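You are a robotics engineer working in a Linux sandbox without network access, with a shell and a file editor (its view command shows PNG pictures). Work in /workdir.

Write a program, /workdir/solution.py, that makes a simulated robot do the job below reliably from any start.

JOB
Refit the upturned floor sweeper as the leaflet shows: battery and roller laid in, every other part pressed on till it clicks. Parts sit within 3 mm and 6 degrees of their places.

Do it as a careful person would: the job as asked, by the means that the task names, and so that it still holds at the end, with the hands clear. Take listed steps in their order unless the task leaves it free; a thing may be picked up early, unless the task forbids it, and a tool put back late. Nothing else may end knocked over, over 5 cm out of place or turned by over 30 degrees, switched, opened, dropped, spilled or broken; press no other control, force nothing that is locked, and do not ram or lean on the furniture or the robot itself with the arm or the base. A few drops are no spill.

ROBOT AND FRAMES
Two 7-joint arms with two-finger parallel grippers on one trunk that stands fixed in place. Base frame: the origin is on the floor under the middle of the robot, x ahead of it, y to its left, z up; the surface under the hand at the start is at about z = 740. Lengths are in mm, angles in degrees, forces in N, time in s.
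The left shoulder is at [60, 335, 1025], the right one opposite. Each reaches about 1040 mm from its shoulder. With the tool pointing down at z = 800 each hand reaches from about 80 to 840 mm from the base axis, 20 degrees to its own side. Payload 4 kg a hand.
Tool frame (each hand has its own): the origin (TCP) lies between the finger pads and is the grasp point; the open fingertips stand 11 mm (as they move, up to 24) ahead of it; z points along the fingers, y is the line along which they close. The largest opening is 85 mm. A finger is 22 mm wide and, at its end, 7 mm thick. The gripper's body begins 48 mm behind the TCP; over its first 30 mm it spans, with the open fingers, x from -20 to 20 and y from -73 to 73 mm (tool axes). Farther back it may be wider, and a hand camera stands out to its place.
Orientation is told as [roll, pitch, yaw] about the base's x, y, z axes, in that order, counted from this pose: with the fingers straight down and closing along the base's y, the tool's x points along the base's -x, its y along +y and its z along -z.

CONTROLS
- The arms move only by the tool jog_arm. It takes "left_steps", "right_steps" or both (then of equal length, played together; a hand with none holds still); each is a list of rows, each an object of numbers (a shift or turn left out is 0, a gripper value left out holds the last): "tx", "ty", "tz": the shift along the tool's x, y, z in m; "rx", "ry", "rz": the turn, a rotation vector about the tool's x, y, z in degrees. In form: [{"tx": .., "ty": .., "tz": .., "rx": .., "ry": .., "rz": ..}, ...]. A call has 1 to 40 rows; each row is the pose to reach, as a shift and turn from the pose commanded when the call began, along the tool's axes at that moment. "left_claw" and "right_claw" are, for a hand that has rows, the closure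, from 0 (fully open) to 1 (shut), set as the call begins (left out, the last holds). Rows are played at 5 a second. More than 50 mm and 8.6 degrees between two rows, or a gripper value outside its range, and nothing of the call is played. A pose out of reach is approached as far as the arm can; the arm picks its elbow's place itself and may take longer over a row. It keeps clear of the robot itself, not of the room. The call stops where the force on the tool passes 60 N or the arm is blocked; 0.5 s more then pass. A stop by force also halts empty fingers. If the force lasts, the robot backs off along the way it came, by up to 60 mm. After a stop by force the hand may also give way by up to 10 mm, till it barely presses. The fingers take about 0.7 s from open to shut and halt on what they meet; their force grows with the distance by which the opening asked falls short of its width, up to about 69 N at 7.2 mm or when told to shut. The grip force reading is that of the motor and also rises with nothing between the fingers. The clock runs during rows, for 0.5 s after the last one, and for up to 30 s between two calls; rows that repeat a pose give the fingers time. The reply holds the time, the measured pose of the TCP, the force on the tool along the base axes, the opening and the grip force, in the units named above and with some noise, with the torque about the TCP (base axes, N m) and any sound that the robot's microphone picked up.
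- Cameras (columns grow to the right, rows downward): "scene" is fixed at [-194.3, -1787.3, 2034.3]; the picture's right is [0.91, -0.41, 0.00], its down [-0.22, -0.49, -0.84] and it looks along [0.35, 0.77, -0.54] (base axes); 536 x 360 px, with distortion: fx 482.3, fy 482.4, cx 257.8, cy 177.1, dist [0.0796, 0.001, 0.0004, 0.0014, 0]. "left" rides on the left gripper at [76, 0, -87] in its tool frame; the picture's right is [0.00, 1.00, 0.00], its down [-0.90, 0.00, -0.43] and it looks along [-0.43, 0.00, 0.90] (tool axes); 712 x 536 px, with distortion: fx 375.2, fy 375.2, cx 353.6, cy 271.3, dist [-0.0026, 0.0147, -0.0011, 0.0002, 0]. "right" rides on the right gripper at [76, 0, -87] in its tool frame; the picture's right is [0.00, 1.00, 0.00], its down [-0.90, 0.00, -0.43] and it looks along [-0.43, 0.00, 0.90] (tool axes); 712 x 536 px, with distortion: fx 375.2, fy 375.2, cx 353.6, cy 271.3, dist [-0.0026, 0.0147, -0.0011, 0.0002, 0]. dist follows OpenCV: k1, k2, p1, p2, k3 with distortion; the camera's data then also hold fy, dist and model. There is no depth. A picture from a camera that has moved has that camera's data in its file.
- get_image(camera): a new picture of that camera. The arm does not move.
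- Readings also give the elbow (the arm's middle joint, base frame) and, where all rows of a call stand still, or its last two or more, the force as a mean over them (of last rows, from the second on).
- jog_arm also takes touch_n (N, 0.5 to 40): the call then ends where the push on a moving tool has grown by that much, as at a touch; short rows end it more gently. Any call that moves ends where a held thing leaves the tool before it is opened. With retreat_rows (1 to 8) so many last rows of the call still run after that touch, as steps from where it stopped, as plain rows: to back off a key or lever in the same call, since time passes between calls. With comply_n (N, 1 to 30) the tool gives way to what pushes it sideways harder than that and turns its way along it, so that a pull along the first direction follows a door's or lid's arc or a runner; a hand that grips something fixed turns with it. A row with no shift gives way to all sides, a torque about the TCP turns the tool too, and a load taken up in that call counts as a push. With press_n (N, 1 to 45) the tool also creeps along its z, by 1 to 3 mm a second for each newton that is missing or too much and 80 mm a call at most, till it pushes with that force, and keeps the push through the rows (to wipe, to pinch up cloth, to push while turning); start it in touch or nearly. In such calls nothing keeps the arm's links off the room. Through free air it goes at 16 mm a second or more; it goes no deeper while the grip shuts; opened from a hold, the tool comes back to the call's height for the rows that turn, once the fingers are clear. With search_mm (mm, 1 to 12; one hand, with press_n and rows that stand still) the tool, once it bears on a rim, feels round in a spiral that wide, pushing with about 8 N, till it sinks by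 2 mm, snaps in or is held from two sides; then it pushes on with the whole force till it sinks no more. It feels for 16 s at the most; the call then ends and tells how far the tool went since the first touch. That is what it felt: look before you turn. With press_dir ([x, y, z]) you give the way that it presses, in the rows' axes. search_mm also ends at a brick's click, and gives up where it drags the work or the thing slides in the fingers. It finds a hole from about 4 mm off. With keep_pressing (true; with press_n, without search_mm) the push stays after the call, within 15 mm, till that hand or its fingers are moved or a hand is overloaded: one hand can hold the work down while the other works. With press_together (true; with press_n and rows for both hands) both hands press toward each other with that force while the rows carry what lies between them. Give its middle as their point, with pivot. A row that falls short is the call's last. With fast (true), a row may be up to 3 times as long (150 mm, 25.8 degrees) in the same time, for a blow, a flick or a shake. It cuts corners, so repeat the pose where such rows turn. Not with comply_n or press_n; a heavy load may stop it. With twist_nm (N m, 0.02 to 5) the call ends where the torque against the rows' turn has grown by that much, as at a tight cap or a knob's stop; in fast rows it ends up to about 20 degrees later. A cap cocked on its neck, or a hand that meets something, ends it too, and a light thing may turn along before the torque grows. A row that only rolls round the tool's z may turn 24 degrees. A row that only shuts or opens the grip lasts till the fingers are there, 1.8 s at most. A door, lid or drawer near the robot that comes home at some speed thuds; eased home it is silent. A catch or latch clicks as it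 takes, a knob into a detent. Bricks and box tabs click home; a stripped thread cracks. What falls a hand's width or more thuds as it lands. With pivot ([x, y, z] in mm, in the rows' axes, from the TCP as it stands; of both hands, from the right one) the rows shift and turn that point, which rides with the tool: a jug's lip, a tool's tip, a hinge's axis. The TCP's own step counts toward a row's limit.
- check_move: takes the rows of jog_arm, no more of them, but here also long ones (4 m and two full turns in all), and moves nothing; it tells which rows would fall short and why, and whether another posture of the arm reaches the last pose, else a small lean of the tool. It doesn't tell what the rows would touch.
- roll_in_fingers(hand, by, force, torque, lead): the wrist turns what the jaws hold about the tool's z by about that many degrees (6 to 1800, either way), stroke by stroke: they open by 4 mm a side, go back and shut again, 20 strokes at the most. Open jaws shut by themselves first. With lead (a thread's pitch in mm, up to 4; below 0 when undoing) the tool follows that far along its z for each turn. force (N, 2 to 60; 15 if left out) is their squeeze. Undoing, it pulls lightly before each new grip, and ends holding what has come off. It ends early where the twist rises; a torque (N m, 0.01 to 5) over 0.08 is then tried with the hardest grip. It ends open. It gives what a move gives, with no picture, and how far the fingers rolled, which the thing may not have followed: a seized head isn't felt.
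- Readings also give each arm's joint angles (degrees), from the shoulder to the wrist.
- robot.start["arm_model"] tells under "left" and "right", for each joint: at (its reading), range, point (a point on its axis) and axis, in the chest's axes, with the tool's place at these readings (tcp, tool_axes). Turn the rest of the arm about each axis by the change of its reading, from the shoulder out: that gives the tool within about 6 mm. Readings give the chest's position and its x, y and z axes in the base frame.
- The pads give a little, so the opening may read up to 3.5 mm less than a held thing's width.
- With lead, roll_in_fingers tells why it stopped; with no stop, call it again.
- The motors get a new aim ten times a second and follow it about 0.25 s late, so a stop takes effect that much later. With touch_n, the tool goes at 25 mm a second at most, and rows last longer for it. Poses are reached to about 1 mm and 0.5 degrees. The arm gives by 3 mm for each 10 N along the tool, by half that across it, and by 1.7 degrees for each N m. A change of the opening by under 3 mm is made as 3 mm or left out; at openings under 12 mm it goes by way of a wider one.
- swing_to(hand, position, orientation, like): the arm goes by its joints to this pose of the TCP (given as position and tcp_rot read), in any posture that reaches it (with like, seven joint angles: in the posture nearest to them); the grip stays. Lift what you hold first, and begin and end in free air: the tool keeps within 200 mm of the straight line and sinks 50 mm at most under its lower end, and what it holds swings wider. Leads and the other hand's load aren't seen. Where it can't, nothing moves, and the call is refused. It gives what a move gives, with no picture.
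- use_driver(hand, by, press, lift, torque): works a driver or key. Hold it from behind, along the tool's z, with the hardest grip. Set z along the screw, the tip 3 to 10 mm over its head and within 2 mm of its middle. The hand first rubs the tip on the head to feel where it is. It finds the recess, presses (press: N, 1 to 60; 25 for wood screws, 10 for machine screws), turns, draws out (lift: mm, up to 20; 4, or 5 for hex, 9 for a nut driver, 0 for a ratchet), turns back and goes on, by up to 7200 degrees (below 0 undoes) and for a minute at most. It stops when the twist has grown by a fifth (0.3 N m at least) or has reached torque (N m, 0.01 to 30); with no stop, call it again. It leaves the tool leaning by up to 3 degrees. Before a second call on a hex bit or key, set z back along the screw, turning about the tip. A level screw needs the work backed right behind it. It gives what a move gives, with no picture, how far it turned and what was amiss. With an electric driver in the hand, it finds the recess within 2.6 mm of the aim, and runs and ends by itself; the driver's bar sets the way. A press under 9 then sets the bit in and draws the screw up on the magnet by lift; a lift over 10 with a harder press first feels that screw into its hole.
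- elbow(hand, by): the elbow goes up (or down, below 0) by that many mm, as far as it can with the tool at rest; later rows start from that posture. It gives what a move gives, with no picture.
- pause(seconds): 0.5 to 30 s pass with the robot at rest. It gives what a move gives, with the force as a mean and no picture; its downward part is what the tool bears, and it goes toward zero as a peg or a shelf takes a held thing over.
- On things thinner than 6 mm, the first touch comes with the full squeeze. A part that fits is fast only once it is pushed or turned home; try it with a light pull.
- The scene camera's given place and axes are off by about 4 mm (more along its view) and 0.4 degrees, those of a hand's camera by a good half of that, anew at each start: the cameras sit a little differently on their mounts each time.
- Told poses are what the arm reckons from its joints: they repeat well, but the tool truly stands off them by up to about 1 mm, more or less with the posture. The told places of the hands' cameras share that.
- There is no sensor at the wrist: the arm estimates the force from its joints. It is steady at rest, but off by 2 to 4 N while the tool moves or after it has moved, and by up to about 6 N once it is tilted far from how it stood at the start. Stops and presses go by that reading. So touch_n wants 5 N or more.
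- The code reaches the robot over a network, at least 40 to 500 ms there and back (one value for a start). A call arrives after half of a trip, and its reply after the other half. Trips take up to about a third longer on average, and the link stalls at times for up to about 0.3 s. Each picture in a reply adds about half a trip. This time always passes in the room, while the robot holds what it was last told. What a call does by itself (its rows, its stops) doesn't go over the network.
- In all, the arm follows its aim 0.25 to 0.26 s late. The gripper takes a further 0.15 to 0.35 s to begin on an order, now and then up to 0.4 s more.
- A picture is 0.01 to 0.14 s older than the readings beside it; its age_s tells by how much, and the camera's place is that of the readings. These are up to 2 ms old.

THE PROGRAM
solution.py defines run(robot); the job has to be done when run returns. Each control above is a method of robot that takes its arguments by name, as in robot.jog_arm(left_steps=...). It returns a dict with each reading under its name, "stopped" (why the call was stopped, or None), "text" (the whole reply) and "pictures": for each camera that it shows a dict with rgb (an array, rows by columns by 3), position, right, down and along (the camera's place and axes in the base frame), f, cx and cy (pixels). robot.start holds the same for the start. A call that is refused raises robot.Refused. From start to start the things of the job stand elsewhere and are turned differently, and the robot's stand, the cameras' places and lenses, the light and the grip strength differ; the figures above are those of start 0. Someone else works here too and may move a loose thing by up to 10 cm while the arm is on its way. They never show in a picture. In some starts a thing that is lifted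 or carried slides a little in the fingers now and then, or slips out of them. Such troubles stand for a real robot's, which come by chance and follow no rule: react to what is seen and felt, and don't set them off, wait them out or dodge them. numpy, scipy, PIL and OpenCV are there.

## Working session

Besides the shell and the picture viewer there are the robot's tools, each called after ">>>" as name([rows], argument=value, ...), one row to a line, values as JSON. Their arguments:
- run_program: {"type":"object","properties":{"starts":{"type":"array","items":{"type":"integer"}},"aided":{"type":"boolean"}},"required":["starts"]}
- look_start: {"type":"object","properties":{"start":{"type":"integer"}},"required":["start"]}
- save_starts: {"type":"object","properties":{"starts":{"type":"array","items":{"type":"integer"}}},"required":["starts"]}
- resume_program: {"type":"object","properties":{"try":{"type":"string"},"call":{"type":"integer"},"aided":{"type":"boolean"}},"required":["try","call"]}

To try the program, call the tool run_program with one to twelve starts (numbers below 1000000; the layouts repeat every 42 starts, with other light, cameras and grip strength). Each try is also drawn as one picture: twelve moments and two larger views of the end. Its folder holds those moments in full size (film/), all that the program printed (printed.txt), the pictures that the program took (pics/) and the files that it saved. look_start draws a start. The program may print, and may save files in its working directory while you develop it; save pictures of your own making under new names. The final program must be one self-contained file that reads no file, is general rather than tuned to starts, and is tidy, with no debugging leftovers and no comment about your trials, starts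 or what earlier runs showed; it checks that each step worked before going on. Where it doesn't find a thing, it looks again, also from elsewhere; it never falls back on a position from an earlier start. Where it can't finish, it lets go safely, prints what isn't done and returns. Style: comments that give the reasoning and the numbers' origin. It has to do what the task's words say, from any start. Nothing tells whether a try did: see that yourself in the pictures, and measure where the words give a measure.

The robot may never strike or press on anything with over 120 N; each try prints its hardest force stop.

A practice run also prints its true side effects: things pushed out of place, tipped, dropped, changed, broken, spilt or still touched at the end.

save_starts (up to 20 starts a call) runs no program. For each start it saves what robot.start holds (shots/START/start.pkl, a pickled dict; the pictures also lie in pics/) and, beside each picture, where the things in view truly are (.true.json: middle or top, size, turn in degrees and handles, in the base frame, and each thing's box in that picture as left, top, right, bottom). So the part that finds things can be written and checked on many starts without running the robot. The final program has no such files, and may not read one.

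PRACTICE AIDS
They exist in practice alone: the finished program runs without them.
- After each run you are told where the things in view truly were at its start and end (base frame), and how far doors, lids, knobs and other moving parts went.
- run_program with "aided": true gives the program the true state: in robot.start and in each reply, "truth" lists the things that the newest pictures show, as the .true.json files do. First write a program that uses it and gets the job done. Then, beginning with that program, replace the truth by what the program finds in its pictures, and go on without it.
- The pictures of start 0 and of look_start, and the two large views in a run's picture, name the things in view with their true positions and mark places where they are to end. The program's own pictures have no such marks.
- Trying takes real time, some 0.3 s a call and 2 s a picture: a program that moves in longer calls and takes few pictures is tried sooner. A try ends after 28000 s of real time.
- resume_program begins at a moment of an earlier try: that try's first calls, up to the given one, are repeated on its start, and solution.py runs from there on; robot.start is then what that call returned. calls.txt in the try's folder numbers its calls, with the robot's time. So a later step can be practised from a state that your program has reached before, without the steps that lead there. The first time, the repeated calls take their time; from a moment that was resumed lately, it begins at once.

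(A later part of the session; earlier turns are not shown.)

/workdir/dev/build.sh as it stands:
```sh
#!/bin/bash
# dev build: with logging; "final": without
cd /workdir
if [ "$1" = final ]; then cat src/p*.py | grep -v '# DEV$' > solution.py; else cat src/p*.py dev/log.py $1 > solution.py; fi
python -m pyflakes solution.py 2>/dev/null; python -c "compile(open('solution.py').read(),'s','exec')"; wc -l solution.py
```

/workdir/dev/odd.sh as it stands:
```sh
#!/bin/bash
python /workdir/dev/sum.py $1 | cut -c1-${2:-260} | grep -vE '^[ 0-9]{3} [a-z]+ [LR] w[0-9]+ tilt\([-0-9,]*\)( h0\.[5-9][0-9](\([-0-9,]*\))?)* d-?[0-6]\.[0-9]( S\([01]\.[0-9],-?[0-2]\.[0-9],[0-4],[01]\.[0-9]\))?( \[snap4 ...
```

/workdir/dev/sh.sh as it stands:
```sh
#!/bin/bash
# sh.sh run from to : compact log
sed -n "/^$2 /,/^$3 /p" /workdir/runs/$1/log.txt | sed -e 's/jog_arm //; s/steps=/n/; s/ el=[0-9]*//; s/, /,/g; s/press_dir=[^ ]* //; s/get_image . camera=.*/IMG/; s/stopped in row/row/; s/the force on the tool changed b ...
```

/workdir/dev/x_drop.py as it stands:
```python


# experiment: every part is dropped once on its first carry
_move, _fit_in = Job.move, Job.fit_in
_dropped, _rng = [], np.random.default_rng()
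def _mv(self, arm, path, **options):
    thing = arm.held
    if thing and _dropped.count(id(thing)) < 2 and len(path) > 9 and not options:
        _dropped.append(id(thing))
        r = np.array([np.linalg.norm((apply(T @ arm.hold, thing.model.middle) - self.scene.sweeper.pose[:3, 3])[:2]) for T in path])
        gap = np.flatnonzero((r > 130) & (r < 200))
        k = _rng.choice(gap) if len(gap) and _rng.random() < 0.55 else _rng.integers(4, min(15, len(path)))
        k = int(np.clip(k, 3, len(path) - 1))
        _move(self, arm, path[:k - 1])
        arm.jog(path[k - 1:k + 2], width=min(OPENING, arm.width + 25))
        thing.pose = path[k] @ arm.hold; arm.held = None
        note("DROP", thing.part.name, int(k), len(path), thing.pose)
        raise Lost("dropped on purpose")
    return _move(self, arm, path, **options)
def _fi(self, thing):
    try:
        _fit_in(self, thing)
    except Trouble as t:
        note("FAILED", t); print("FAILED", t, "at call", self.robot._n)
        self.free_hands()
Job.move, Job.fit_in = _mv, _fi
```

>>> run_program(starts=[222,223,224,225,226,227,228,229,230,231,232,233], aided=true)

```text
start 222: the program ran to its end; ended at 615 s after 284 calls; force stops 0; side effects: none; picture: runs/039_start222/film.png
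truly, at the start (base frame, mm): floor sweeper middle [522.0, 12.0, 775.0], turned -94.0 degrees; battery pack middle [623.0, 283.0, 776.0], turned -88.0 degrees; brush roller middle [531.0, 422.0, 773.0], turned -56.0 degrees; battery cover middle [646.0, -244.0, 761.0], turned -94.0 degrees; roller guard middle [445.0, -383.0, 754.0], turned -39.0 degrees; drive unit middle [416.0, 275.0, 788.0], turned 2.0 degrees; side brush middle [531.0, 279.0, 759.0], turned -88.0 degrees; drive unit middle [663.0, -365.0, 779.0], turned -54.0 degrees; side brush middle [555.0, -237.0, 759.0], turned -94.0 degrees; ball castor middle [617.0, 380.0, 763.0], turned -88.0 degrees; roller board middle [519.0, 314.0, 749.0], turned -88.0 degrees; guard board middle [542.0, -276.0, 749.0], turned -94.0 degrees
truly, at the end (base frame, mm): floor sweeper middle [522.0, 13.0, 775.0], turned -94.0 degrees; brush roller middle [508.0, 14.0, 802.0], turned -94.0 degrees; battery cover middle [582.0, 9.0, 814.0], turned -94.0 degrees; roller guard middle [508.0, 14.0, 812.0], turned 86.0 degrees; drive unit middle [530.0, 125.0, 806.0], turned 86.0 degrees; side brush middle [627.0, 96.0, 812.0], turned -94.0 degrees; drive unit middle [514.0, -100.0, 806.0], turned -94.0 degrees; side brush middle [614.0, -84.0, 812.0], turned -94.0 degrees; ball castor middle [643.0, 4.0, 815.0], turned -106.0 degrees; roller board middle [519.0, 314.0, 749.0], turned -88.0 degrees; guard board middle [542.0, -276.0, 749.0], turned -94.0 degrees

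start 223: the program ran to its end; ended at 860 s after 316 calls; force stops 0; side effects: none; picture: runs/039_start223/film.png
truly, at the start (base frame, mm): floor sweeper middle [535.0, -15.0, 775.0], turned -90.0 degrees; battery pack middle [621.0, 228.0, 776.0], turned -91.0 degrees; brush roller middle [363.0, 466.0, 757.0], turned -142.0 degrees; battery cover middle [627.0, -275.0, 761.0], turned -86.0 degrees; roller guard middle [492.0, -386.0, 759.0], turned 4.0 degrees; drive unit middle [374.0, 258.0, 779.0], turned 147.0 degrees; side brush middle [528.0, 230.0, 759.0], turned -91.0 degrees; drive unit middle [644.0, -387.0, 779.0], turned -59.0 degrees; side brush middle [536.0, -281.0, 759.0], turned -86.0 degrees; ball castor middle [586.0, 423.0, 757.0], turned 101.0 degrees; roller board middle [518.0, 265.0, 749.0], turned -91.0 degrees; guard board middle [528.0, -321.0, 749.0], turned -86.0 degrees
truly, at the end (base frame, mm): floor sweeper middle [535.0, -15.0, 775.0], turned -90.0 degrees; brush roller middle [522.0, -15.0, 802.0], turned -90.0 degrees; battery cover middle [595.0, -14.0, 814.0], turned -90.0 degrees; roller guard middle [521.0, -15.0, 812.0], turned 90.0 degrees; drive unit middle [535.0, 98.0, 806.0], turned 90.0 degrees; side brush middle [634.0, 76.0, 812.0], turned -90.0 degrees; drive unit middle [536.0, -128.0, 806.0], turned 90.0 degrees; side brush middle [634.0, -104.0, 812.0], turned -90.0 degrees; ball castor middle [656.0, -14.0, 815.0], turned -16.0 degrees; guard board middle [528.0, -321.0, 749.0], turned -86.0 degrees; roller board middle [518.0, 265.0, 749.0], turned -91.0 degrees
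truly, parts that move: pizza box right front ear turns from 90 (shut) to 0 (open) degrees: -0 at the start, -0 to -0 on the way, -0 at the end

start 224: the program ran to its end; ended at 773 s after 322 calls; force stops 0; side effects: none; picture: runs/039_start224/film.png
truly, at the start (base frame, mm): floor sweeper middle [593.0, 102.0, 775.0], turned -88.0 degrees; battery pack middle [675.0, 386.0, 776.0], turned -87.0 degrees; brush roller middle [508.0, 594.0, 757.0], turned -171.0 degrees; battery cover middle [682.0, -130.0, 761.0], turned -90.0 degrees; roller guard middle [543.0, -280.0, 757.0], turned 152.0 degrees; drive unit middle [451.0, 324.0, 779.0], turned -129.0 degrees; side brush middle [583.0, 382.0, 759.0], turned -87.0 degrees; drive unit middle [464.0, -131.0, 779.0], turned -25.0 degrees; side brush middle [591.0, -130.0, 759.0], turned -90.0 degrees; ball castor middle [668.0, 483.0, 763.0], turned -87.0 degrees; roller board middle [570.0, 417.0, 749.0], turned -87.0 degrees; guard board middle [580.0, -170.0, 749.0], turned -90.0 degrees
truly, at the end (base frame, mm): floor sweeper middle [602.0, 94.0, 775.0], turned -89.0 degrees; brush roller middle [588.0, 94.0, 802.0], turned -89.0 degrees; battery cover middle [662.0, 95.0, 814.0], turned -89.0 degrees; roller guard middle [588.0, 94.0, 812.0], turned -89.0 degrees; drive unit middle [600.0, 207.0, 806.0], turned 91.0 degrees; side brush middle [699.0, 186.0, 812.0], turned -89.0 degrees; drive unit middle [604.0, -19.0, 806.0], turned -89.0 degrees; side brush middle [702.0, 6.0, 812.0], turned -87.0 degrees; ball castor middle [723.0, 96.0, 815.0], turned -122.0 degrees; roller board middle [570.0, 417.0, 749.0], turned -87.0 degrees
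truly, parts that move: pizza box right front ear turns from 90 (shut) to 0 (open) degrees: -0 at the start, -0 to -0 on the way, -0 at the end

start 225: the program ran to its end; ended at 903 s after 349 calls; force stops 0; side effects: none; picture: runs/039_start225/film.png
truly, at the start (base frame, mm): floor sweeper middle [508.0, 10.0, 775.0], turned -90.0 degrees; battery pack middle [633.0, 275.0, 776.0], turned -90.0 degrees; brush roller middle [466.0, 417.0, 773.0], turned 113.0 degrees; battery cover middle [625.0, -229.0, 761.0], turned -88.0 degrees; roller guard middle [550.0, -378.0, 758.0], turned 160.0 degrees; drive unit middle [423.0, 291.0, 779.0], turned -95.0 degrees; side brush middle [541.0, 275.0, 759.0], turned -90.0 degrees; drive unit middle [419.0, -242.0, 779.0], turned 80.0 degrees; side brush middle [534.0, -233.0, 759.0], turned -88.0 degrees; ball castor middle [714.0, 415.0, 757.0], turned -77.0 degrees; guard board middle [525.0, -273.0, 749.0], turned -88.0 degrees; roller board middle [530.0, 310.0, 749.0], turned -90.0 degrees; sweeper leaflet middle [815.0, -1.0, 873.0], turned -84.0 degrees
truly, at the end (base frame, mm): floor sweeper middle [509.0, 10.0, 775.0], turned -90.0 degrees; brush roller middle [495.0, 10.0, 802.0], turned -90.0 degrees; battery cover middle [569.0, 11.0, 814.0], turned -90.0 degrees; roller guard middle [495.0, 10.0, 812.0], turned -90.0 degrees; drive unit middle [508.0, 123.0, 806.0], turned 90.0 degrees; side brush middle [607.0, 101.0, 812.0], turned -91.0 degrees; drive unit middle [509.0, -103.0, 806.0], turned -90.0 degrees; side brush middle [608.0, -79.0, 812.0], turned -90.0 degrees; ball castor middle [630.0, 11.0, 815.0], turned -171.0 degrees; roller board middle [530.0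, 310.0, 749.0], turned -90.0 degrees; guard board middle [525.0, -273.0, 749.0], turned -88.0 degrees

start 226: the program ran to its end; ended at 663 s after 291 calls; force stops 0; side effects: none; picture: runs/039_start226/film.png
truly, at the start (base frame, mm): floor sweeper middle [563.0, 20.0, 775.0], turned -87.0 degrees; battery pack middle [630.0, 265.0, 776.0], turned -97.0 degrees; brush roller middle [562.0, 422.0, 772.0], turned 58.0 degrees; battery cover middle [650.0, -242.0, 761.0], turned -92.0 degrees; roller guard middle [504.0, -340.0, 759.0], turned -2.0 degrees; drive unit middle [395.0, 284.0, 779.0], turned -145.0 degrees; side brush middle [538.0, 276.0, 759.0], turned -97.0 degrees; drive unit middle [443.0, -235.0, 788.0], turned -2.0 degrees; side brush middle [558.0, -239.0, 759.0], turned -92.0 degrees; ball castor middle [639.0, 361.0, 763.0], turned -97.0 degrees; guard board middle [546.0, -279.0, 749.0], turned -92.0 degrees; roller board middle [532.0, 312.0, 749.0], turned -97.0 degrees
truly, at the end (base frame, mm): floor sweeper middle [564.0, 20.0, 775.0], turned -87.0 degrees; brush roller middle [550.0, 19.0, 802.0], turned -87.0 degrees; battery cover middle [624.0, 23.0, 814.0], turned -88.0 degrees; roller guard middle [550.0, 20.0, 812.0], turned 93.0 degrees; drive unit middle [559.0, 133.0, 806.0], turned 93.0 degrees; side brush middle [659.0, 114.0, 812.0], turned -87.0 degrees; drive unit middle [569.0, -93.0, 806.0], turned -88.0 degrees; side brush middle [667.0, -66.0, 812.0], turned -88.0 degrees; ball castor middle [685.0, 25.0, 815.0], turned -120.0 degrees; roller board middle [532.0, 312.0, 749.0], turned -97.0 degrees; guard board middle [546.0, -279.0, 749.0], turned -92.0 degrees

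start 227: the program ran to its end; ended at 789 s after 318 calls; force stops 0; side effects: none; picture: runs/039_start227/film.png
truly, at the start (base frame, mm): floor sweeper middle [573.0, -80.0, 775.0], turned -92.0 degrees; battery pack middle [674.0, 161.0, 776.0], turned -97.0 degrees; brush roller middle [539.0, 276.0, 775.0], turned -7.0 degrees; battery cover middle [707.0, -326.0, 761.0], turned -91.0 degrees; roller guard middle [563.0, -426.0, 759.0], turned -1.0 degrees; drive unit middle [445.0, 198.0, 779.0], turned 139.0 degrees; side brush middle [582.0, 172.0, 759.0], turned -97.0 degrees; drive unit middle [473.0, -333.0, 779.0], turned -154.0 degrees; side brush middle [616.0, -324.0, 759.0], turned -91.0 degrees; ball castor middle [687.0, 311.0, 755.0], turned 95.0 degrees; guard board middle [604.0, -364.0, 749.0], turned -91.0 degrees; roller board middle [576.0, 208.0, 749.0], turned -97.0 degrees
truly, at the end (base frame, mm): floor sweeper middle [573.0, -80.0, 775.0], turned -92.0 degrees; brush roller middle [559.0, -80.0, 802.0], turned -92.0 degrees; battery cover middle [633.0, -82.0, 814.0], turned -92.0 degrees; roller guard middle [559.0, -79.0, 812.0], turned 88.0 degrees; drive unit middle [577.0, 33.0, 806.0], turned 88.0 degrees; side brush middle [674.0, 7.0, 812.0], turned -92.0 degrees; drive unit middle [570.0, -193.0, 806.0], turned -92.0 degrees; side brush middle [669.0, -173.0, 812.0], turned -93.0 degrees; ball castor middle [694.0, -84.0, 815.0], turned 8.0 degrees; guard board middle [604.0, -364.0, 749.0], turned -91.0 degrees

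start 228: the program ran to its end; ended at 862 s after 329 calls; force stops 0; side effects: none; picture: runs/039_start228/film.png
truly, at the start (base frame, mm): floor sweeper middle [615.0, -85.0, 775.0], turned -90.0 degrees; battery pack middle [683.0, 175.0, 776.0], turned -90.0 degrees; brush roller middle [481.0, 270.0, 775.0], turned -116.0 degrees; battery cover middle [692.0, -335.0, 761.0], turned -88.0 degrees; roller guard middle [553.0, -442.0, 759.0], turned 2.0 degrees; drive unit middle [462.0, 121.0, 779.0], turned -90.0 degrees; side brush middle [591.0, 175.0, 759.0], turned -90.0 degrees; drive unit middle [462.0, -331.0, 779.0], turned -138.0 degrees; side brush middle [601.0, -338.0, 759.0], turned -88.0 degrees; ball castor middle [797.0, 268.0, 757.0], turned 119.0 degrees; guard board middle [591.0, -378.0, 749.0], turned -88.0 degrees; roller board middle [580.0, 210.0, 749.0], turned -90.0 degrees
truly, at the end (base frame, mm): floor sweeper middle [619.0, -86.0, 775.0], turned -91.0 degrees; brush roller middle [605.0, -86.0, 802.0], turned -91.0 degrees; battery cover middle [679.0, -88.0, 814.0], turned -91.0 degrees; roller guard middle [605.0, -86.0, 812.0], turned 89.0 degrees; drive unit middle [622.0, 27.0, 806.0], turned 88.0 degrees; side brush middle [720.0, 1.0, 812.0], turned -92.0 degrees; drive unit middle [616.0, -199.0, 806.0], turned -92.0 degrees; side brush middle [716.0, -179.0, 812.0], turned -93.0 degrees; ball castor middle [740.0, -89.0, 815.0], turned -151.0 degrees; guard board middle [591.0, -378.0, 749.0], turned -88.0 degrees
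truly, parts that move: pizza box right front ear turns from 90 (shut) to 0 (open) degrees: -0 at the start, -0 to -0 on the way, -0 at the end; pizza box right side turns from 90 (shut) to 0 (open) degrees: 0 at the start, 0 to 0 on the way, 0 at the end

start 229: the program ran to its end; ended at 709 s after 311 calls; force stops 0; side effects: none; picture: runs/039_start229/film.png
truly, at the start (base frame, mm): floor sweeper middle [540.0, -40.0, 775.0], turned -95.0 degrees; battery pack middle [623.0, 208.0, 776.0], turned -89.0 degrees; brush roller middle [519.0, 330.0, 775.0], turned -137.0 degrees; battery cover middle [629.0, -284.0, 761.0], turned -87.0 degrees; roller guard middle [416.0, -416.0, 759.0], turned -74.0 degrees; drive unit middle [408.0, 210.0, 779.0], turned -88.0 degrees; side brush middle [531.0, 207.0, 759.0], turned -89.0 degrees; drive unit middle [633.0, -410.0, 779.0], turned -40.0 degrees; side brush middle [538.0, -289.0, 759.0], turned -87.0 degrees; ball castor middle [619.0, 305.0, 763.0], turned -89.0 degrees; guard board middle [529.0, -330.0, 749.0], turned -87.0 degrees; roller board middle [520.0, 242.0, 749.0], turned -89.0 degrees
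truly, at the end (base frame, mm): floor sweeper middle [541.0, -39.0, 775.0], turned -95.0 degrees; brush roller middle [527.0, -38.0, 802.0], turned -95.0 degrees; battery cover middle [601.0, -44.0, 814.0], turned -94.0 degrees; roller guard middle [527.0, -38.0, 812.0], turned 85.0 degrees; drive unit middle [550.0, 73.0, 806.0], turned -95.0 degrees; side brush middle [647.0, 43.0, 812.0], turned -95.0 degrees; drive unit middle [532.0, -152.0, 806.0], turned 85.0 degrees; side brush middle [632.0, -137.0, 812.0], turned -94.0 degrees; ball castor middle [662.0, -49.0, 815.0], turned -97.0 degrees; guard board middle [529.0, -330.0, 749.0], turned -87.0 degrees; roller board middle [520.0, 242.0, 749.0], turned -89.0 degrees

start 230: the program ran to its end; ended at 648 s after 296 calls; force stops 0; side effects: none; picture: runs/039_start230/film.png
truly, at the start (base frame, mm): floor sweeper middle [542.0, 13.0, 775.0], turned -89.0 degrees; battery pack middle [623.0, 276.0, 776.0], turned -92.0 degrees; brush roller middle [450.0, 518.0, 757.0], turned 178.0 degrees; battery cover middle [736.0, -240.0, 749.0], turned 173.0 degrees; roller guard middle [502.0, -331.0, 759.0], turned -2.0 degrees; drive unit middle [391.0, 314.0, 779.0], turned -149.0 degrees; side brush middle [531.0, 279.0, 759.0], turned -92.0 degrees; drive unit middle [441.0, -226.0, 788.0], turned -2.0 degrees; side brush middle [556.0, -231.0, 759.0], turned -92.0 degrees; ball castor middle [683.0, 366.0, 755.0], turned 21.0 degrees; roller board middle [522.0, 314.0, 749.0], turned -92.0 degrees; guard board middle [544.0, -270.0, 749.0], turned -92.0 degrees
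truly, at the end (base frame, mm): floor sweeper middle [543.0, 13.0, 775.0], turned -89.0 degrees; brush roller middle [529.0, 12.0, 802.0], turned -89.0 degrees; battery cover middle [603.0, 14.0, 814.0], turned -90.0 degrees; roller guard middle [529.0, 13.0, 812.0], turned 91.0 degrees; drive unit middle [541.0, 126.0, 806.0], turned 91.0 degrees; side brush middle [640.0, 104.0, 812.0], turned -90.0 degrees; drive unit middle [545.0, -100.0, 806.0], turned -89.0 degrees; side brush middle [643.0, -76.0, 812.0], turned -89.0 degrees; ball castor middle [664.0, 14.0, 815.0], turned -47.0 degrees; roller board middle [521.0, 314.0, 749.0], turned -92.0 degrees; guard board middle [544.0, -270.0, 749.0], turned -92.0 degrees
truly, parts that move: pizza box right front ear turns from 90 (shut) to 0 (open) degrees: -0 at the start, -0 to -0 on the way, -0 at the end

start 231: the program ran to its end; ended at 838 s after 349 calls; force stops 0; side effects: none; picture: runs/039_start231/film.png
truly, at the start (base frame, mm): floor sweeper middle [585.0, -39.0, 775.0], turned -84.0 degrees; battery pack middle [677.0, 216.0, 776.0], turned -88.0 degrees; brush roller middle [525.0, 307.0, 775.0], turned 2.0 degrees; battery cover middle [744.0, -278.0, 749.0], turned 90.0 degrees; roller guard middle [536.0, -391.0, 759.0], turned 2.0 degrees; drive unit middle [438.0, 191.0, 779.0], turned -118.0 degrees; side brush middle [585.0, 212.0, 759.0], turned -88.0 degrees; drive unit middle [438.0, -304.0, 779.0], turned 122.0 degrees; side brush middle [582.0, -287.0, 759.0], turned -88.0 degrees; ball castor middle [744.0, 413.0, 757.0], turned -7.0 degrees; roller board middle [572.0, 247.0, 749.0], turned -88.0 degrees; guard board middle [573.0, -327.0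, 749.0], turned -88.0 degrees
truly, at the end (base frame, mm): floor sweeper middle [587.0, -39.0, 775.0], turned -84.0 degrees; brush roller middle [573.0, -40.0, 802.0], turned -84.0 degrees; battery cover middle [646.0, -33.0, 814.0], turned 96.0 degrees; roller guard middle [573.0, -41.0, 812.0], turned 96.0 degrees; drive unit middle [575.0, 73.0, 806.0], turned -84.0 degrees; side brush middle [675.0, 60.0, 812.0], turned -84.0 degrees; drive unit middle [598.0, -152.0, 806.0], turned 95.0 degrees; side brush middle [694.0, -119.0, 812.0], turned -84.0 degrees; ball castor middle [707.0, -27.0, 815.0], turned 111.0 degrees; guard board middle [573.0, -327.0, 749.0], turned -88.0 degrees; roller board middle [572.0, 247.0, 749.0], turned -88.0 degrees

start 232: the program ran to its end; ended at 658 s after 294 calls; force stops 0; side effects: none; picture: runs/039_start232/film.png
truly, at the start (base frame, mm): floor sweeper middle [543.0, 110.0, 775.0], turned -90.0 degrees; battery pack middle [625.0, 389.0, 776.0], turned -85.0 degrees; brush roller middle [523.0, 465.0, 775.0], turned 1.0 degrees; battery cover middle [654.0, -133.0, 761.0], turned -90.0 degrees; roller guard middle [512.0, -235.0, 759.0], turned 0.0 degrees; drive unit middle [390.0, 321.0, 779.0], turned -131.0 degrees; side brush middle [533.0, 381.0, 759.0], turned -85.0 degrees; drive unit middle [415.0, -153.0, 779.0], turned 171.0 degrees; side brush middle [563.0, -133.0, 759.0], turned -90.0 degrees; ball castor middle [687.0, 514.0, 759.0], turned -118.0 degrees; roller board middle [520.0, 415.0, 749.0], turned -85.0 degrees; guard board middle [552.0, -173.0, 749.0], turned -90.0 degrees
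truly, at the end (base frame, mm): floor sweeper middle [543.0, 111.0, 775.0], turned -90.0 degrees; brush roller middle [530.0, 111.0, 802.0], turned -90.0 degrees; battery cover middle [603.0, 110.0, 814.0], turned -90.0 degrees; roller guard middle [529.0, 111.0, 812.0], turned 90.0 degrees; drive unit middle [543.0, -2.0, 806.0], turned -90.0 degrees; side brush middle [642.0, 200.0, 812.0], turned -91.0 degrees; drive unit middle [544.0, 224.0, 806.0], turned -90.0 degrees; side brush middle [642.0, 20.0, 812.0], turned -89.0 degrees; ball castor middle [664.0, 110.0, 815.0], turned -140.0 degrees; roller board middle [520.0, 415.0, 749.0], turned -85.0 degrees

start 233: the program ran to its end; ended at 663 s after 301 calls; force stops 0; side effects: none; picture: runs/039_start233/film.png
truly, at the start (base frame, mm): floor sweeper middle [509.0, 79.0, 775.0], turned -91.0 degrees; battery pack middle [617.0, 316.0, 776.0], turned -90.0 degrees; brush roller middle [532.0, 440.0, 775.0], turned -43.0 degrees; battery cover middle [628.0, -175.0, 761.0], turned -87.0 degrees; roller guard middle [541.0, -326.0, 757.0], turned -18.0 degrees; drive unit middle [401.0, 303.0, 779.0], turned -21.0 degrees; side brush middle [525.0, 316.0, 759.0], turned -90.0 degrees; drive unit middle [421.0, -184.0, 788.0], turned 3.0 degrees; side brush middle [537.0, -179.0, 759.0], turned -87.0 degrees; ball castor middle [672.0, 525.0, 757.0], turned 110.0 degrees; roller board middle [514.0, 351.0, 749.0], turned -90.0 degrees; guard board middle [528.0, -219.0, 749.0], turned -87.0 degrees
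truly, at the end (base frame, mm): floor sweeper middle [509.0, 80.0, 775.0], turned -91.0 degrees; brush roller middle [494.0, 80.0, 802.0], turned -91.0 degrees; battery cover middle [569.0, 79.0, 814.0], turned -91.0 degrees; roller guard middle [495.0, 80.0, 812.0], turned 89.0 degrees; drive unit middle [510.0, 193.0, 806.0], turned -91.0 degrees; side brush middle [609.0, 168.0, 812.0], turned -93.0 degrees; drive unit middle [507.0, -33.0, 806.0], turned -91.0 degrees; side brush middle [606.0, -12.0, 812.0], turned -91.0 degrees; ball castor middle [630.0, 78.0, 815.0], turned -147.0 degrees; roller board middle [514.0, 351.0, 749.0], turned -90.0 degrees; guard board middle [528.0, -219.0, 749.0], turned -87.0 degrees
```

```bash
cd /workdir && dev/odd.sh 039 200
```

```text
== 039_start222 
== 039_start223 
209 ballcas L w34 tilt(1,-18) d-0.2 !220:the ball castor has been let tip over f(ball castor 0.64 )
== 039_start224 
 f(None 0.76 ) f(None 0.77 ) f(None 0.68 ) f(roller guard 0.84 ) f(roller 0.78 ) f(side brush 0.76 ) f(side brush 0.77 ) f(battery 0.72 ) f(drive unit 0.74 ) f(drive unit 0.72 ) f(battery cover 0.79 )
273 sidebru R w25 tilt(1,14) h0.60 h0.58 d10.4 h0.58 d10.2 s1.9 sw0.31 f(sweeper 0.74 ) !305:the sweeper has been moved f(side brush 0.76 ) S(0.2,1.5,0,1.8) [snap45] S(0.1,0.0,0,1.9)
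== 039_start225 
161 driveuni R w61 tilt(0,-30) !164:the drive unit is not where it was f(drive unit 0.74 )
209 ballcas L w34 tilt(5,-3) d0.6 !220:the ball castor has been let tip over f(ball castor 0.63 )
237 ballcas L w34 tilt(-0,-29) !239:the ball castor is not where it was f(ball castor 0.63 )
256 ballcas L w34 tilt(0,-30) !259:the ball castor lies otherwise than planned
259 ballcas L w34 tilt(1,31) !262:the ball castor lies otherwise than planned
== 039_start226 
 26 batte L w30 tilt(-0,0) STOP( the held thing left the tool; the commanded ) !33:the battery slipped out of the fingers f(battery 0.75 )
== 039_start227 
== 039_start228 
 93 rollegua R w57 tilt(-0,-0) STOP( the held thing left the tool; the commanded ) !100:the roller guard slipped out of the fingers f(roller guard 0.74 ) S(8.2,6.8,2,0.9)
138 driveuni R w61 tilt(-1,-30) d17.3
148 driveuni R w20 tilt(-0,-60) !150:the drive unit is not where it was f(drive unit 0.68 )
233 ballcas L w34 tilt(-0,-15) h0.77(-2,0,3,-1,2,-0) d2.1 S(0.6,1.2,4,0.0) [snap45] STOP( the arm was blocked; the commanded pose is n) S(0.1,-0.0,0,0.0)
== 039_start229 
140 driveuni L w20 tilt(-1,-60) !143:the drive unit lies otherwise than planned
== 039_start230 
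 26 batte L w30 tilt(0,-0) !29:the battery is not where it was f(battery 0.81 )
205 ballcas L w34 tilt(-7,17) h0.65 d2.0 S(1.1,1.6,5,0.0) [snap45] S(0.5,-0.0,0,0.0)
== 039_start231 
206 ballcas L w34 tilt(-4,16) d-0.4 !217:the ball castor has been let tip over f(ball castor 0.67 )
233 ballcas L w34 tilt(0,-30) !236:the ball castor lies otherwise than planned
236 ballcas L w34 tilt(1,-41) h0.42(4,-0,-3,0,6,0) h0.76(-2,-0,6,1,24,0) REACH REACH !250:the left arm did not get through: None d4.6 f(ball castor 0.76 )
== 039_start232 
== 039_start233 
 !1: [133.6, -44.5, 78.8, 88.9, 44.1, 98.5, 129.1] f(None 0.82 ) f(None 0.77 ) f(None 0.74 ) f(roller guard 0.87 ) f(roller 0.80 ) f(side brush 0.79 ) f(side brush 0.84 ) f(battery 0.83 ) f(drive unit
203 ballcas L w34 tilt(-0,30) h0.63(-2,1,4,-5,-1,1) h0.62 d13.7 h0.63 d2.0 S(1.1,1.7,4,0.0) [snap45] S(0.4,-0.0,0,0.0)
```

```bash
cd /workdir && dev/sh.sh 039_start231 236 256 220; echo; dev/sh.sh 039_start228 240 262 200 | grep -iE "block|press|snap" | head
```

```text
236 IMG
# refit ball castor 0.53 <[640.9,460.2,756.6] [70.7,0.4,0.2]> [5.3,25.5]
# TROUBLE the ball castor lies otherwise than planned
# state ball castor [489.9,-53.4,70.7,0.0] False
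# route ball castor left 34 <[641.1,435.2,770.5] [0.6,-40.7,89.8]> <[704.9,-25.5,810.0] [0.0,0.0,-83.7]>
237 l n7 p=[641.0,412.7,812.0] r=[0.7,-40.7,89.7] F=[0.3,0.2,1.0] w=85.2 j=[11,58,-2,72,45,68,54]
238 IMG
# refit ball castor 0.57 <[640.9,457.0,756.0] [72.6,0.4,1.5]> [3.2,2.3]
239 l n5 claw=0.36 p=[642.8,411.4,791.2] r=[0.6,-42.6,91.1] F=[0.3,0.9,1.8] w=54.5 j=[12,61,0,70,45,69,52]
240 l n8 touch_n=10 p=[641.7,431.3,768.5] r=[0.6,-42.6,91.1] F=[1.3,0.1,1.2] w=54.5 j=[10,63,0,72,46,66,51]
241 l n1 claw=1.00 p=[641.8,431.1,768.8] r=[0.6,-42.6,91.1] F=[1.4,-0.2,1.5] w=33.2 j=[10,63,0,72,46,66,51]
242 l n19 p=[705.0,-20.2,861.5] r=[0.3,30.1,96.8] F=[-0.7,-0.4,-0.6] w=33.2 j=[5,64,-36,50,5,57,62]
243 r n26 p=[729.5,-202.7,959.0] r=[-55.4,0.0,170.2] F=[1.4,2.8,-0.1] w=85.2 j=[-32,69,-62,56,1,64,-7]
244 IMG
245 IMG
# sweeper 0.82 <[584.6,-38.6,809.4] [0.1,-0.1,-83.8]> [0.6,0.1]
# sweeper 0.82 <[585.1,-39.7,810.4] [0.0,-0.1,-83.7]> [1.3,0.1]
# held 0.39 0.42 [4.0,-0.3,-3.1,0.0,5.6,0.1]
# error [-1.6,0.9,-10.3,5.6,0.4,-0.3]
246 l n3 p=[704.0,-22.0,854.6] r=[-0.2,24.6,96.6] F=[-0.1,0.6,3.4] w=33.2 j=[9,64,-32,46,8,61,59]
247 IMG
248 IMG
# sweeper 0.82 <[584.4,-38.9,810.5] [-0.3,0.1,-83.7]> [0.5,0.4]
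# sweeper 0.81 <[585.1,-39.7,810.3] [-0.0,-0.1,-83.7]> [1.1,0.1]
# held 0.40 0.76 [-1.5,-0.2,6.5,1.4,23.9,0.3]
# error [-0.5,1.9,3.8,23.9,4.7,-0.6]
249 l n6 p=[703.4,-29.3,854.7] r=[1.0,6.5,96.1] F=[1.9,0.9,-0.7] w=33.2 j=[26,78,-22,3,15,96,56] {'left hand out of reach,approached as far as the arm can': 'row 5 (row 5: joint 4 at its end (1 is at the shoulder); short
250 l n3 p=[703.2,-28.5,855.1] r=[1.1,6.5,96.2] F=[1.7,0.1,-0.2] w=33.2 j=[26,78,-22,4,15,96,56] {'left hand out of reach,approached as far as the arm can': 'row 1 (row 1: joint 4 at its end (1 is at the shoulder); short
# TROUBLE the left arm did not get through: None
251 r n26 p=[380.5,-480.7,1079.7] r=[-0.1,0.0,-90.1] F=[2.0,0.8,0.5] w=85.2 j=[-82,35,-97,92,35,93,75]
252 l n20 p=[498.6,271.9,812.2] r=[0.1,-5.9,105.2] F=[0.8,-1.1,0.4] w=33.2 j=[10,37,-2,103,10,43,56]
253 l n6 touch_n=8 p=[498.5,271.9,802.1] r=[0.1,-5.9,105.1] F=[0.6,-0.1,1.9] w=33.2 j=[10,38,-2,103,10,42,56] STOP row 6 (left hand): TOUCH
# down [0.7,0.1,-4.6]
254 l n1 claw=0.50 p=[498.5,271.9,802.1] r=[0.1,-5.9,105.1] F=[0.6,-0.2,1.6] w=42.0 j=[10,38,-2,103,10,42,56]
255 l n3 p=[499.6,268.1,836.8] r=[0.1,-5.9,105.2] F=[1.2,0.3,-0.8] w=42.0 j=[10,35,-3,101,9,47,56]
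256 l n5 claw=0.00 p=[499.6,268.9,856.5] r=[0.1,-5.9,105.1] F=[0.5,-0.2,-1.9] w=85.2 j=[9,33,-3,100,9,50,57]

259 l n8 press_n=45 p=[728.3,-85.9,856.3] r=[3.1,23.3,-179.5] F=[-3.7,-0.3,0.9] w=0.0 j=[47,64,35,43,-24,56,-26] STOP row 8 (left hand): the arm was blocked; the commanded pose is now the measured one
260 l n5 press_n=4 p=[728.7,-86.1,856.4] r=[3.2,23.3,-179.5] F=[-6.3,0.1,3.7] w=0.0 j=[47,64,35,43,-24,56,-26] {'stops so far': 1}
```

```bash
cd /workdir && cat src/p5*.py
```

```text
# ----------------------------------------------------------------------------
# One arm: what it can reach, and its moves.
# ----------------------------------------------------------------------------
class Trouble(Exception):
    """A step did not go as planned."""


class Lost(Trouble):
    """A part is not where it was thought to be, or needs a fresh look."""


def lean(axis):
    """The tool pointing along the axis, with no spin."""
    return swing(-Z, axis) @ DOWN


def spin(T):
    """The tool's yaw once it is swung back to point straight down."""
    return heading((swing(T[:3, 2], -Z) @ T @ DOWN)[:3, 0])


def between(A, B, spun, step=40.0, bow=0 * X):
    """Poses from A to B, within a row's limits (50 mm, 8.6 degrees), spinning by `spun` and bowed by a vector."""
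    turned = abs(spun) + 1.3 * angle(A[:3, 2], B[:3, 2])
    count = int(np.ceil(max(1, (apart(A, B)[0] + 2 * np.linalg.norm(bow)) / step, turned / 7.5)))
    return [shift(*(A + t * (B - A))[:3, 3] + 4 * t * (1 - t) * bow) @ lean((A + t * (B - A))[:3, 2])
            @ turn(-Z, spin(A) + t * spun) for t in np.arange(1, count + 1) / count]


def straight(A, B, step=40.0):
    return between(A, B, wrap(spin(B) - spin(A)), step)


class Arm:
    def __init__(self, robot, side):
        self.robot, self.side, self.sign = robot, side, 1 if side == "left" else -1
        model = robot.start["arm_model"][side]
        shoulder, elbow, wrist = np.array(model["point"])[1::2]
        self.shoulder = shoulder + robot.start["chest position"]
        links = np.diff([shoulder, elbow, wrist, model["tcp"]], axis=0)
        self.upper, self.fore, self.hand = np.linalg.norm(links, axis=1)
        self.limits = np.array(model["range"])[:, 1]
        self.sounds = []
        self.read(robot.start)
        self.camera = Camera(robot.start["pictures"][side], self.tool)
        self.aim = self.tool
        self.held = self.hold = None  # the thing in its fingers, and that thing's pose in the tool's frame

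    def read(self, reply):
        def reading(name):
            return np.array(reply[f"{self.side}_{name}"], float)

        turned = Rotation.from_euler("xyz", reading("tcp_rot"), degrees=True).as_matrix()
        self.tool = pose(reading("position"), turned) @ DOWN
        self.width, self.force, self.elbow = float(reading("width")), reading("contact_force"), reading("elbow")
        self.joints = reading("joint angles")
        self.roll = self.joints[4] + self.joints[6]
        self.reply = reply
        self.sounds += re.findall(r"\w+", str(reply.get("heard", "")))

    def command(self, control, **arguments):
        try:
            self.read(control(**arguments))
        except self.robot.Refused as refusal:
            raise Trouble(f"the {self.side} arm refused a move: {refusal}") from None

    def tangled(self):
        """Whether the shoulder or the wrist has flipped over, so that a joint would soon run into its stop."""
        return (abs(self.joints[[0, 2, 4]]) > (110, 135, 135)).any()

    def posture(self, tools):
        """For tool poses: the least angle left to a joint's limit, and the wrist's roll.

        The arm picks its elbow's place itself, and can be relied on to find one 5 to 35 degrees
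        outward of straight up. The roll is the sum of joints 5 and 7.
        """
        reach = tools[:, :3, 3] - self.hand * tools[:, :3, 2] - self.shoulder
        span, line = np.linalg.norm(reach, axis=1, keepdims=True), unit(reach)
        foot = (self.upper ** 2 - self.fore ** 2 + span ** 2) / (2 * span)
        height = np.sqrt((self.upper ** 2 - foot ** 2).clip(1e-6))
        up = unit(Z - line[:, 2:] * line)
        out = np.radians([5, 20, 35])[:, None, None]
        elbow = foot * line + height * (np.cos(out) * up + np.sin(out) * self.sign * np.cross(up, line))
        fore = unit(reach - elbow)
        hinge = unit(np.cross(elbow, fore))
        wrist = np.stack([np.cross(hinge, fore), hinge, fore], 2) @ (tools[:, :3, :3] * (-1, -1, 1))
        j4, j6 = np.degrees(np.arccos(np.clip([(unit(elbow) * fore).sum(2), wrist[..., 2, 2]], -1, 1)))
        j5 = self.sign * np.degrees(np.arctan2(wrist[..., 1, 2], wrist[..., 0, 2]))
        j7 = self.sign * np.degrees(np.arctan2(wrist[..., 2, 1], -wrist[..., 2, 0]))
        # The elbow is kept 15 degrees bent, and the wrist off its straight and its folded-back postures.
        margin = np.min([self.limits[3] - j4, j4 - 15, self.limits[5] - j6, j6, 115 - abs(j5),
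                         self.limits[6] - abs(j7)], axis=0) - [[5], [0], [5]]
        best = margin.argmax(0), np.arange(len(tools))
        return margin[best], (j5 + j7)[best]

    def upright(self, tool):
        """The pose with the tool pointing down, or leaning outward as far as its reach needs."""
        outward = unit((tool[:3, 3] - self.shoulder) * (1, 1, 0))
        tools = np.array([shift(*tool[:3, 3]) @ lean(slope * outward - Z) @ turn(-Z, spin(tool))
                          for slope in (0, 0.2, 0.4, 0.7)])
        return tools[self.posture(tools)[0].clip(None, 15).argmax()]

    def ways_to(self, goal):
        """Paths to the goal: straight or bowed toward the shoulder, and also by way of upright poses.

        Between two leaning poses the wrist could straighten and flip over. Each path spins the way
        that keeps the last joint off its stops.
        """
        inward = unit((self.shoulder - (self.tool + goal)[:3, 3] / 2) * (1, 1, 0)) * min(apart(self.tool, goal)[0], 500)
        for first, last in (self.tool, goal), (self.upright(self.tool), self.upright(goal)):
            rolls = self.posture(np.array([self.tool, first, last]))[1]
            wanted = self.sign * (self.roll - rolls[0] + rolls[1] - rolls[2])
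            for bow in 0, 0.16, 0.32:
                middle = between(first, last, wanted + wrap(spin(last) - spin(first) - wanted), 30, bow * inward)
                yield middle if first is self.tool else straight(self.tool, first) + middle + straight(last, goal)

    def rows(self, path):
        """Rows for a path. They count from the measured pose, so the arm's steady error cancels."""
        axes = self.aim[:3, :3]
        steps = [np.r_[s[:3] @ axes / 1000, np.degrees(s[3:] @ axes)] for s in (offset(self.tool, T) for T in path)]
        return [dict(zip(("tx", "ty", "tz", "rx", "ry", "rz"), map(float, step))) for step in steps]

    def jog(self, path, width=None, **options):
        """Play a path, with the fingers set to a width. False if something stopped it."""
        if width is not None:
            options[f"{self.side}_claw"] = float(np.clip(1 - width / OPENING, 0, 1))
        if "press_dir" in options:
            options["press_dir"] = [float(v) for v in options["press_dir"] @ self.aim[:3, :3]]
        while path:
            # A call takes 40 rows, and a row's turn has to stay under a half turn.
            count = len(list(itertools.takewhile(lambda T: apart(self.tool, T)[1] < 165, path[:40])))
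            aim = nudged(self.aim, offset(self.tool, path[count - 1]))
            self.command(self.robot.jog_arm, **{f"{self.side}_steps": self.rows(path[:count])}, **options)
            gap = apart(self.tool, path[count - 1])
            short = gap[0] > 12 or gap[1] > 4  # far more than the stated 1 mm and 0.5 degrees, or the arm's lag
            dropped = (short or self.reply["stopped"] or "press_n" in options
                       or any("arm can" in key for key in self.reply))
            self.aim = self.tool if dropped else aim  # after such calls the robot, too, counts from where it stands
            if self.reply["stopped"] or (short and "press_n" not in options):
                return False
            path = path[count:]
        return True

    def swing(self, goal):
        """Go by the joints to a pose, in the usual posture: elbow up and bent, joints 1, 3 and 5 near their middles."""
        angles = Rotation.from_matrix((goal @ DOWN)[:3, :3]).as_euler("xyz", degrees=True)
        self.command(self.robot.swing_to, hand=self.side, position=goal[:3, 3].tolist(), orientation=angles.tolist(),
                     like=[-15, 20, 0, 85, 0, 80, 110])
        self.aim = self.tool

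    def look(self):
        picture = self.robot.get_image(camera=self.side)["pictures"][self.side]
        view = View(picture, self.camera, self.width)
        view.n = self.robot._n  # DEV
        self.tool = view.tool  # newer than the last reading, and the arm has settled meanwhile
        return view
```

```bash
cd /workdir && dev/sh.sh 039_start228 254 266 260
```

```text
254 r n10 p=[380.1,-479.9,1080.3] r=[0.0,-0.1,-90.0] F=[0.2,0.3,-1.3] w=85.1 j=[-78,46,-109,92,44,102,63]
# refit ball castor 0.82 <[735.9,-86.2,811.4] [-4.5,0.4,42.6]> [1.4,5.0]
# state ball castor [0.6,1.2,4.5,0.0] False
255 l n7 p=[727.2,-84.9,887.3] r=[2.9,21.9,-179.2] F=[-1.6,-2.1,-0.9] w=85.1 j=[45,64,35,38,-23,63,-27]
256 IMG
# sweeper 0.88 <[614.7,-85.2,810.4] [-0.2,-0.0,-90.3]> [0.4,0.2]
257 l n6 claw=1.00 p=[727.9,-84.7,866.0] r=[2.7,21.8,-179.7] F=[-0.2,-0.8,-0.2] w=0.0 j=[45,65,34,39,-23,61,-27]
258 l n6 touch_n=8 p=[727.6,-84.9,858.1] r=[2.7,21.7,-179.7] F=[-0.5,-1.6,0.7] w=0.0 j=[46,65,35,40,-25,60,-26] STOP row 6 (left hand): TOUCH
259 l n8 press_n=45 p=[728.3,-85.9,856.3] r=[3.1,23.3,-179.5] F=[-3.7,-0.3,0.9] w=0.0 j=[47,64,35,43,-24,56,-26] STOP row 8 (left hand): the arm was blocked; the commanded pose is now the measured one {'heard': 'snap','stops so far': 1,'stopped in row 8 (left 
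260 l n5 press_n=4 p=[728.7,-86.1,856.4] r=[3.2,23.3,-179.5] F=[-6.3,0.1,3.7] w=0.0 j=[47,64,35,43,-24,56,-26] {'stops so far': 1}
261 l n3 p=[715.9,-84.8,885.3] r=[3.3,23.5,-179.5] F=[0.4,-0.8,-2.1] w=0.0 j=[48,61,35,46,-23,57,-26] {'stops so far': 1}
262 l n5 claw=0.00 p=[716.1,-84.4,905.4] r=[3.3,23.5,-179.5] F=[-0.3,-2.5,-1.2] w=85.1 j=[48,60,35,44,-23,60,-26] {'stops so far': 1}
263 IMG
# sweeper 0.87 <[616.2,-85.3,810.4] [-0.2,0.0,-90.8]> [1.6,0.5]
# refit ball castor 0.84 <[737.4,-87.0,810.0] [-0.2,0.0,-105.1]> [0.1,14.2]
# state ball castor [0.1,-0.0,0.0,0.0] True
# state side brush [196.9,-52.9,0.4,2.6] False
# route side brush right 25.40 <[596.9,-337.7,784.1] [-0.4,0.0,-178.2]> <[702.9,-176.6,810.0] [0.0,0.0,-90.8]>
264 l n26 p=[381.1,480.4,1079.0] r=[-0.1,0.0,90.0] F=[0.7,-2.1,-0.9] w=85.1 j=[0,6,28,95,-3,80,119] {'stops so far': 1}
265 r n15 p=[596.6,-338.8,832.3] r=[-0.1,-0.1,-178.2] F=[-0.2,0.5,-1.0] w=85.1 j=[-29,57,-56,83,49,67,-33] {'stops so far': 1}
266 IMG
```

```bash
cd /workdir && dev/build.sh dev/x_drop.py && cat dev/dsum.py | head -40
```

```text
2146 solution.py
import sys,re,glob
for d in sorted(glob.glob(f'/workdir/runs/{sys.argv[1]}*')):
    n=0; out=[]; cur=None
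    for l in open(d+'/log.txt').read().splitlines():
        m=re.match(r'(\d+) ',l)
        if m:
            n=m[1]
            if cur is not None and 'STOP' in l and 'as was asked' not in l and 'sank' not in l: cur.append('STOP'+n+('slip' if 'left the tool' in l else ''))
            continue
        w=l.split()
        if w[1]=='DROP': cur=[f"{n}:{w[2][:5]}{w[3][:2] if not w[3].isdigit() else ''}"]; out.append(cur)
        elif cur is None: continue
        elif w[1]=='route': cur.append('w'+re.search(r' (?:left|right) (\d+)',l)[1])
        elif w[1]=='NUDGE': cur.append('NUDGE'+n)
        elif w[1]=='TROUBLE' and 'purpose' not in l and 'no grip' not in l: cur.append('!'+''.join(x[0] for x in w[2:])[-6:])
        elif w[1]=='TROUBLE' and 'no grip' in l: cur.append('-')
        elif w[1]=='FAILED': cur.append('FAILED'+n)
    print(d.split('/')[-1][4:],' | '.join(' '.join(c) for c in out if len(c)>int(sys.argv[2]) or any(x[0] in 'NFS-' for x in c[1:])))
```

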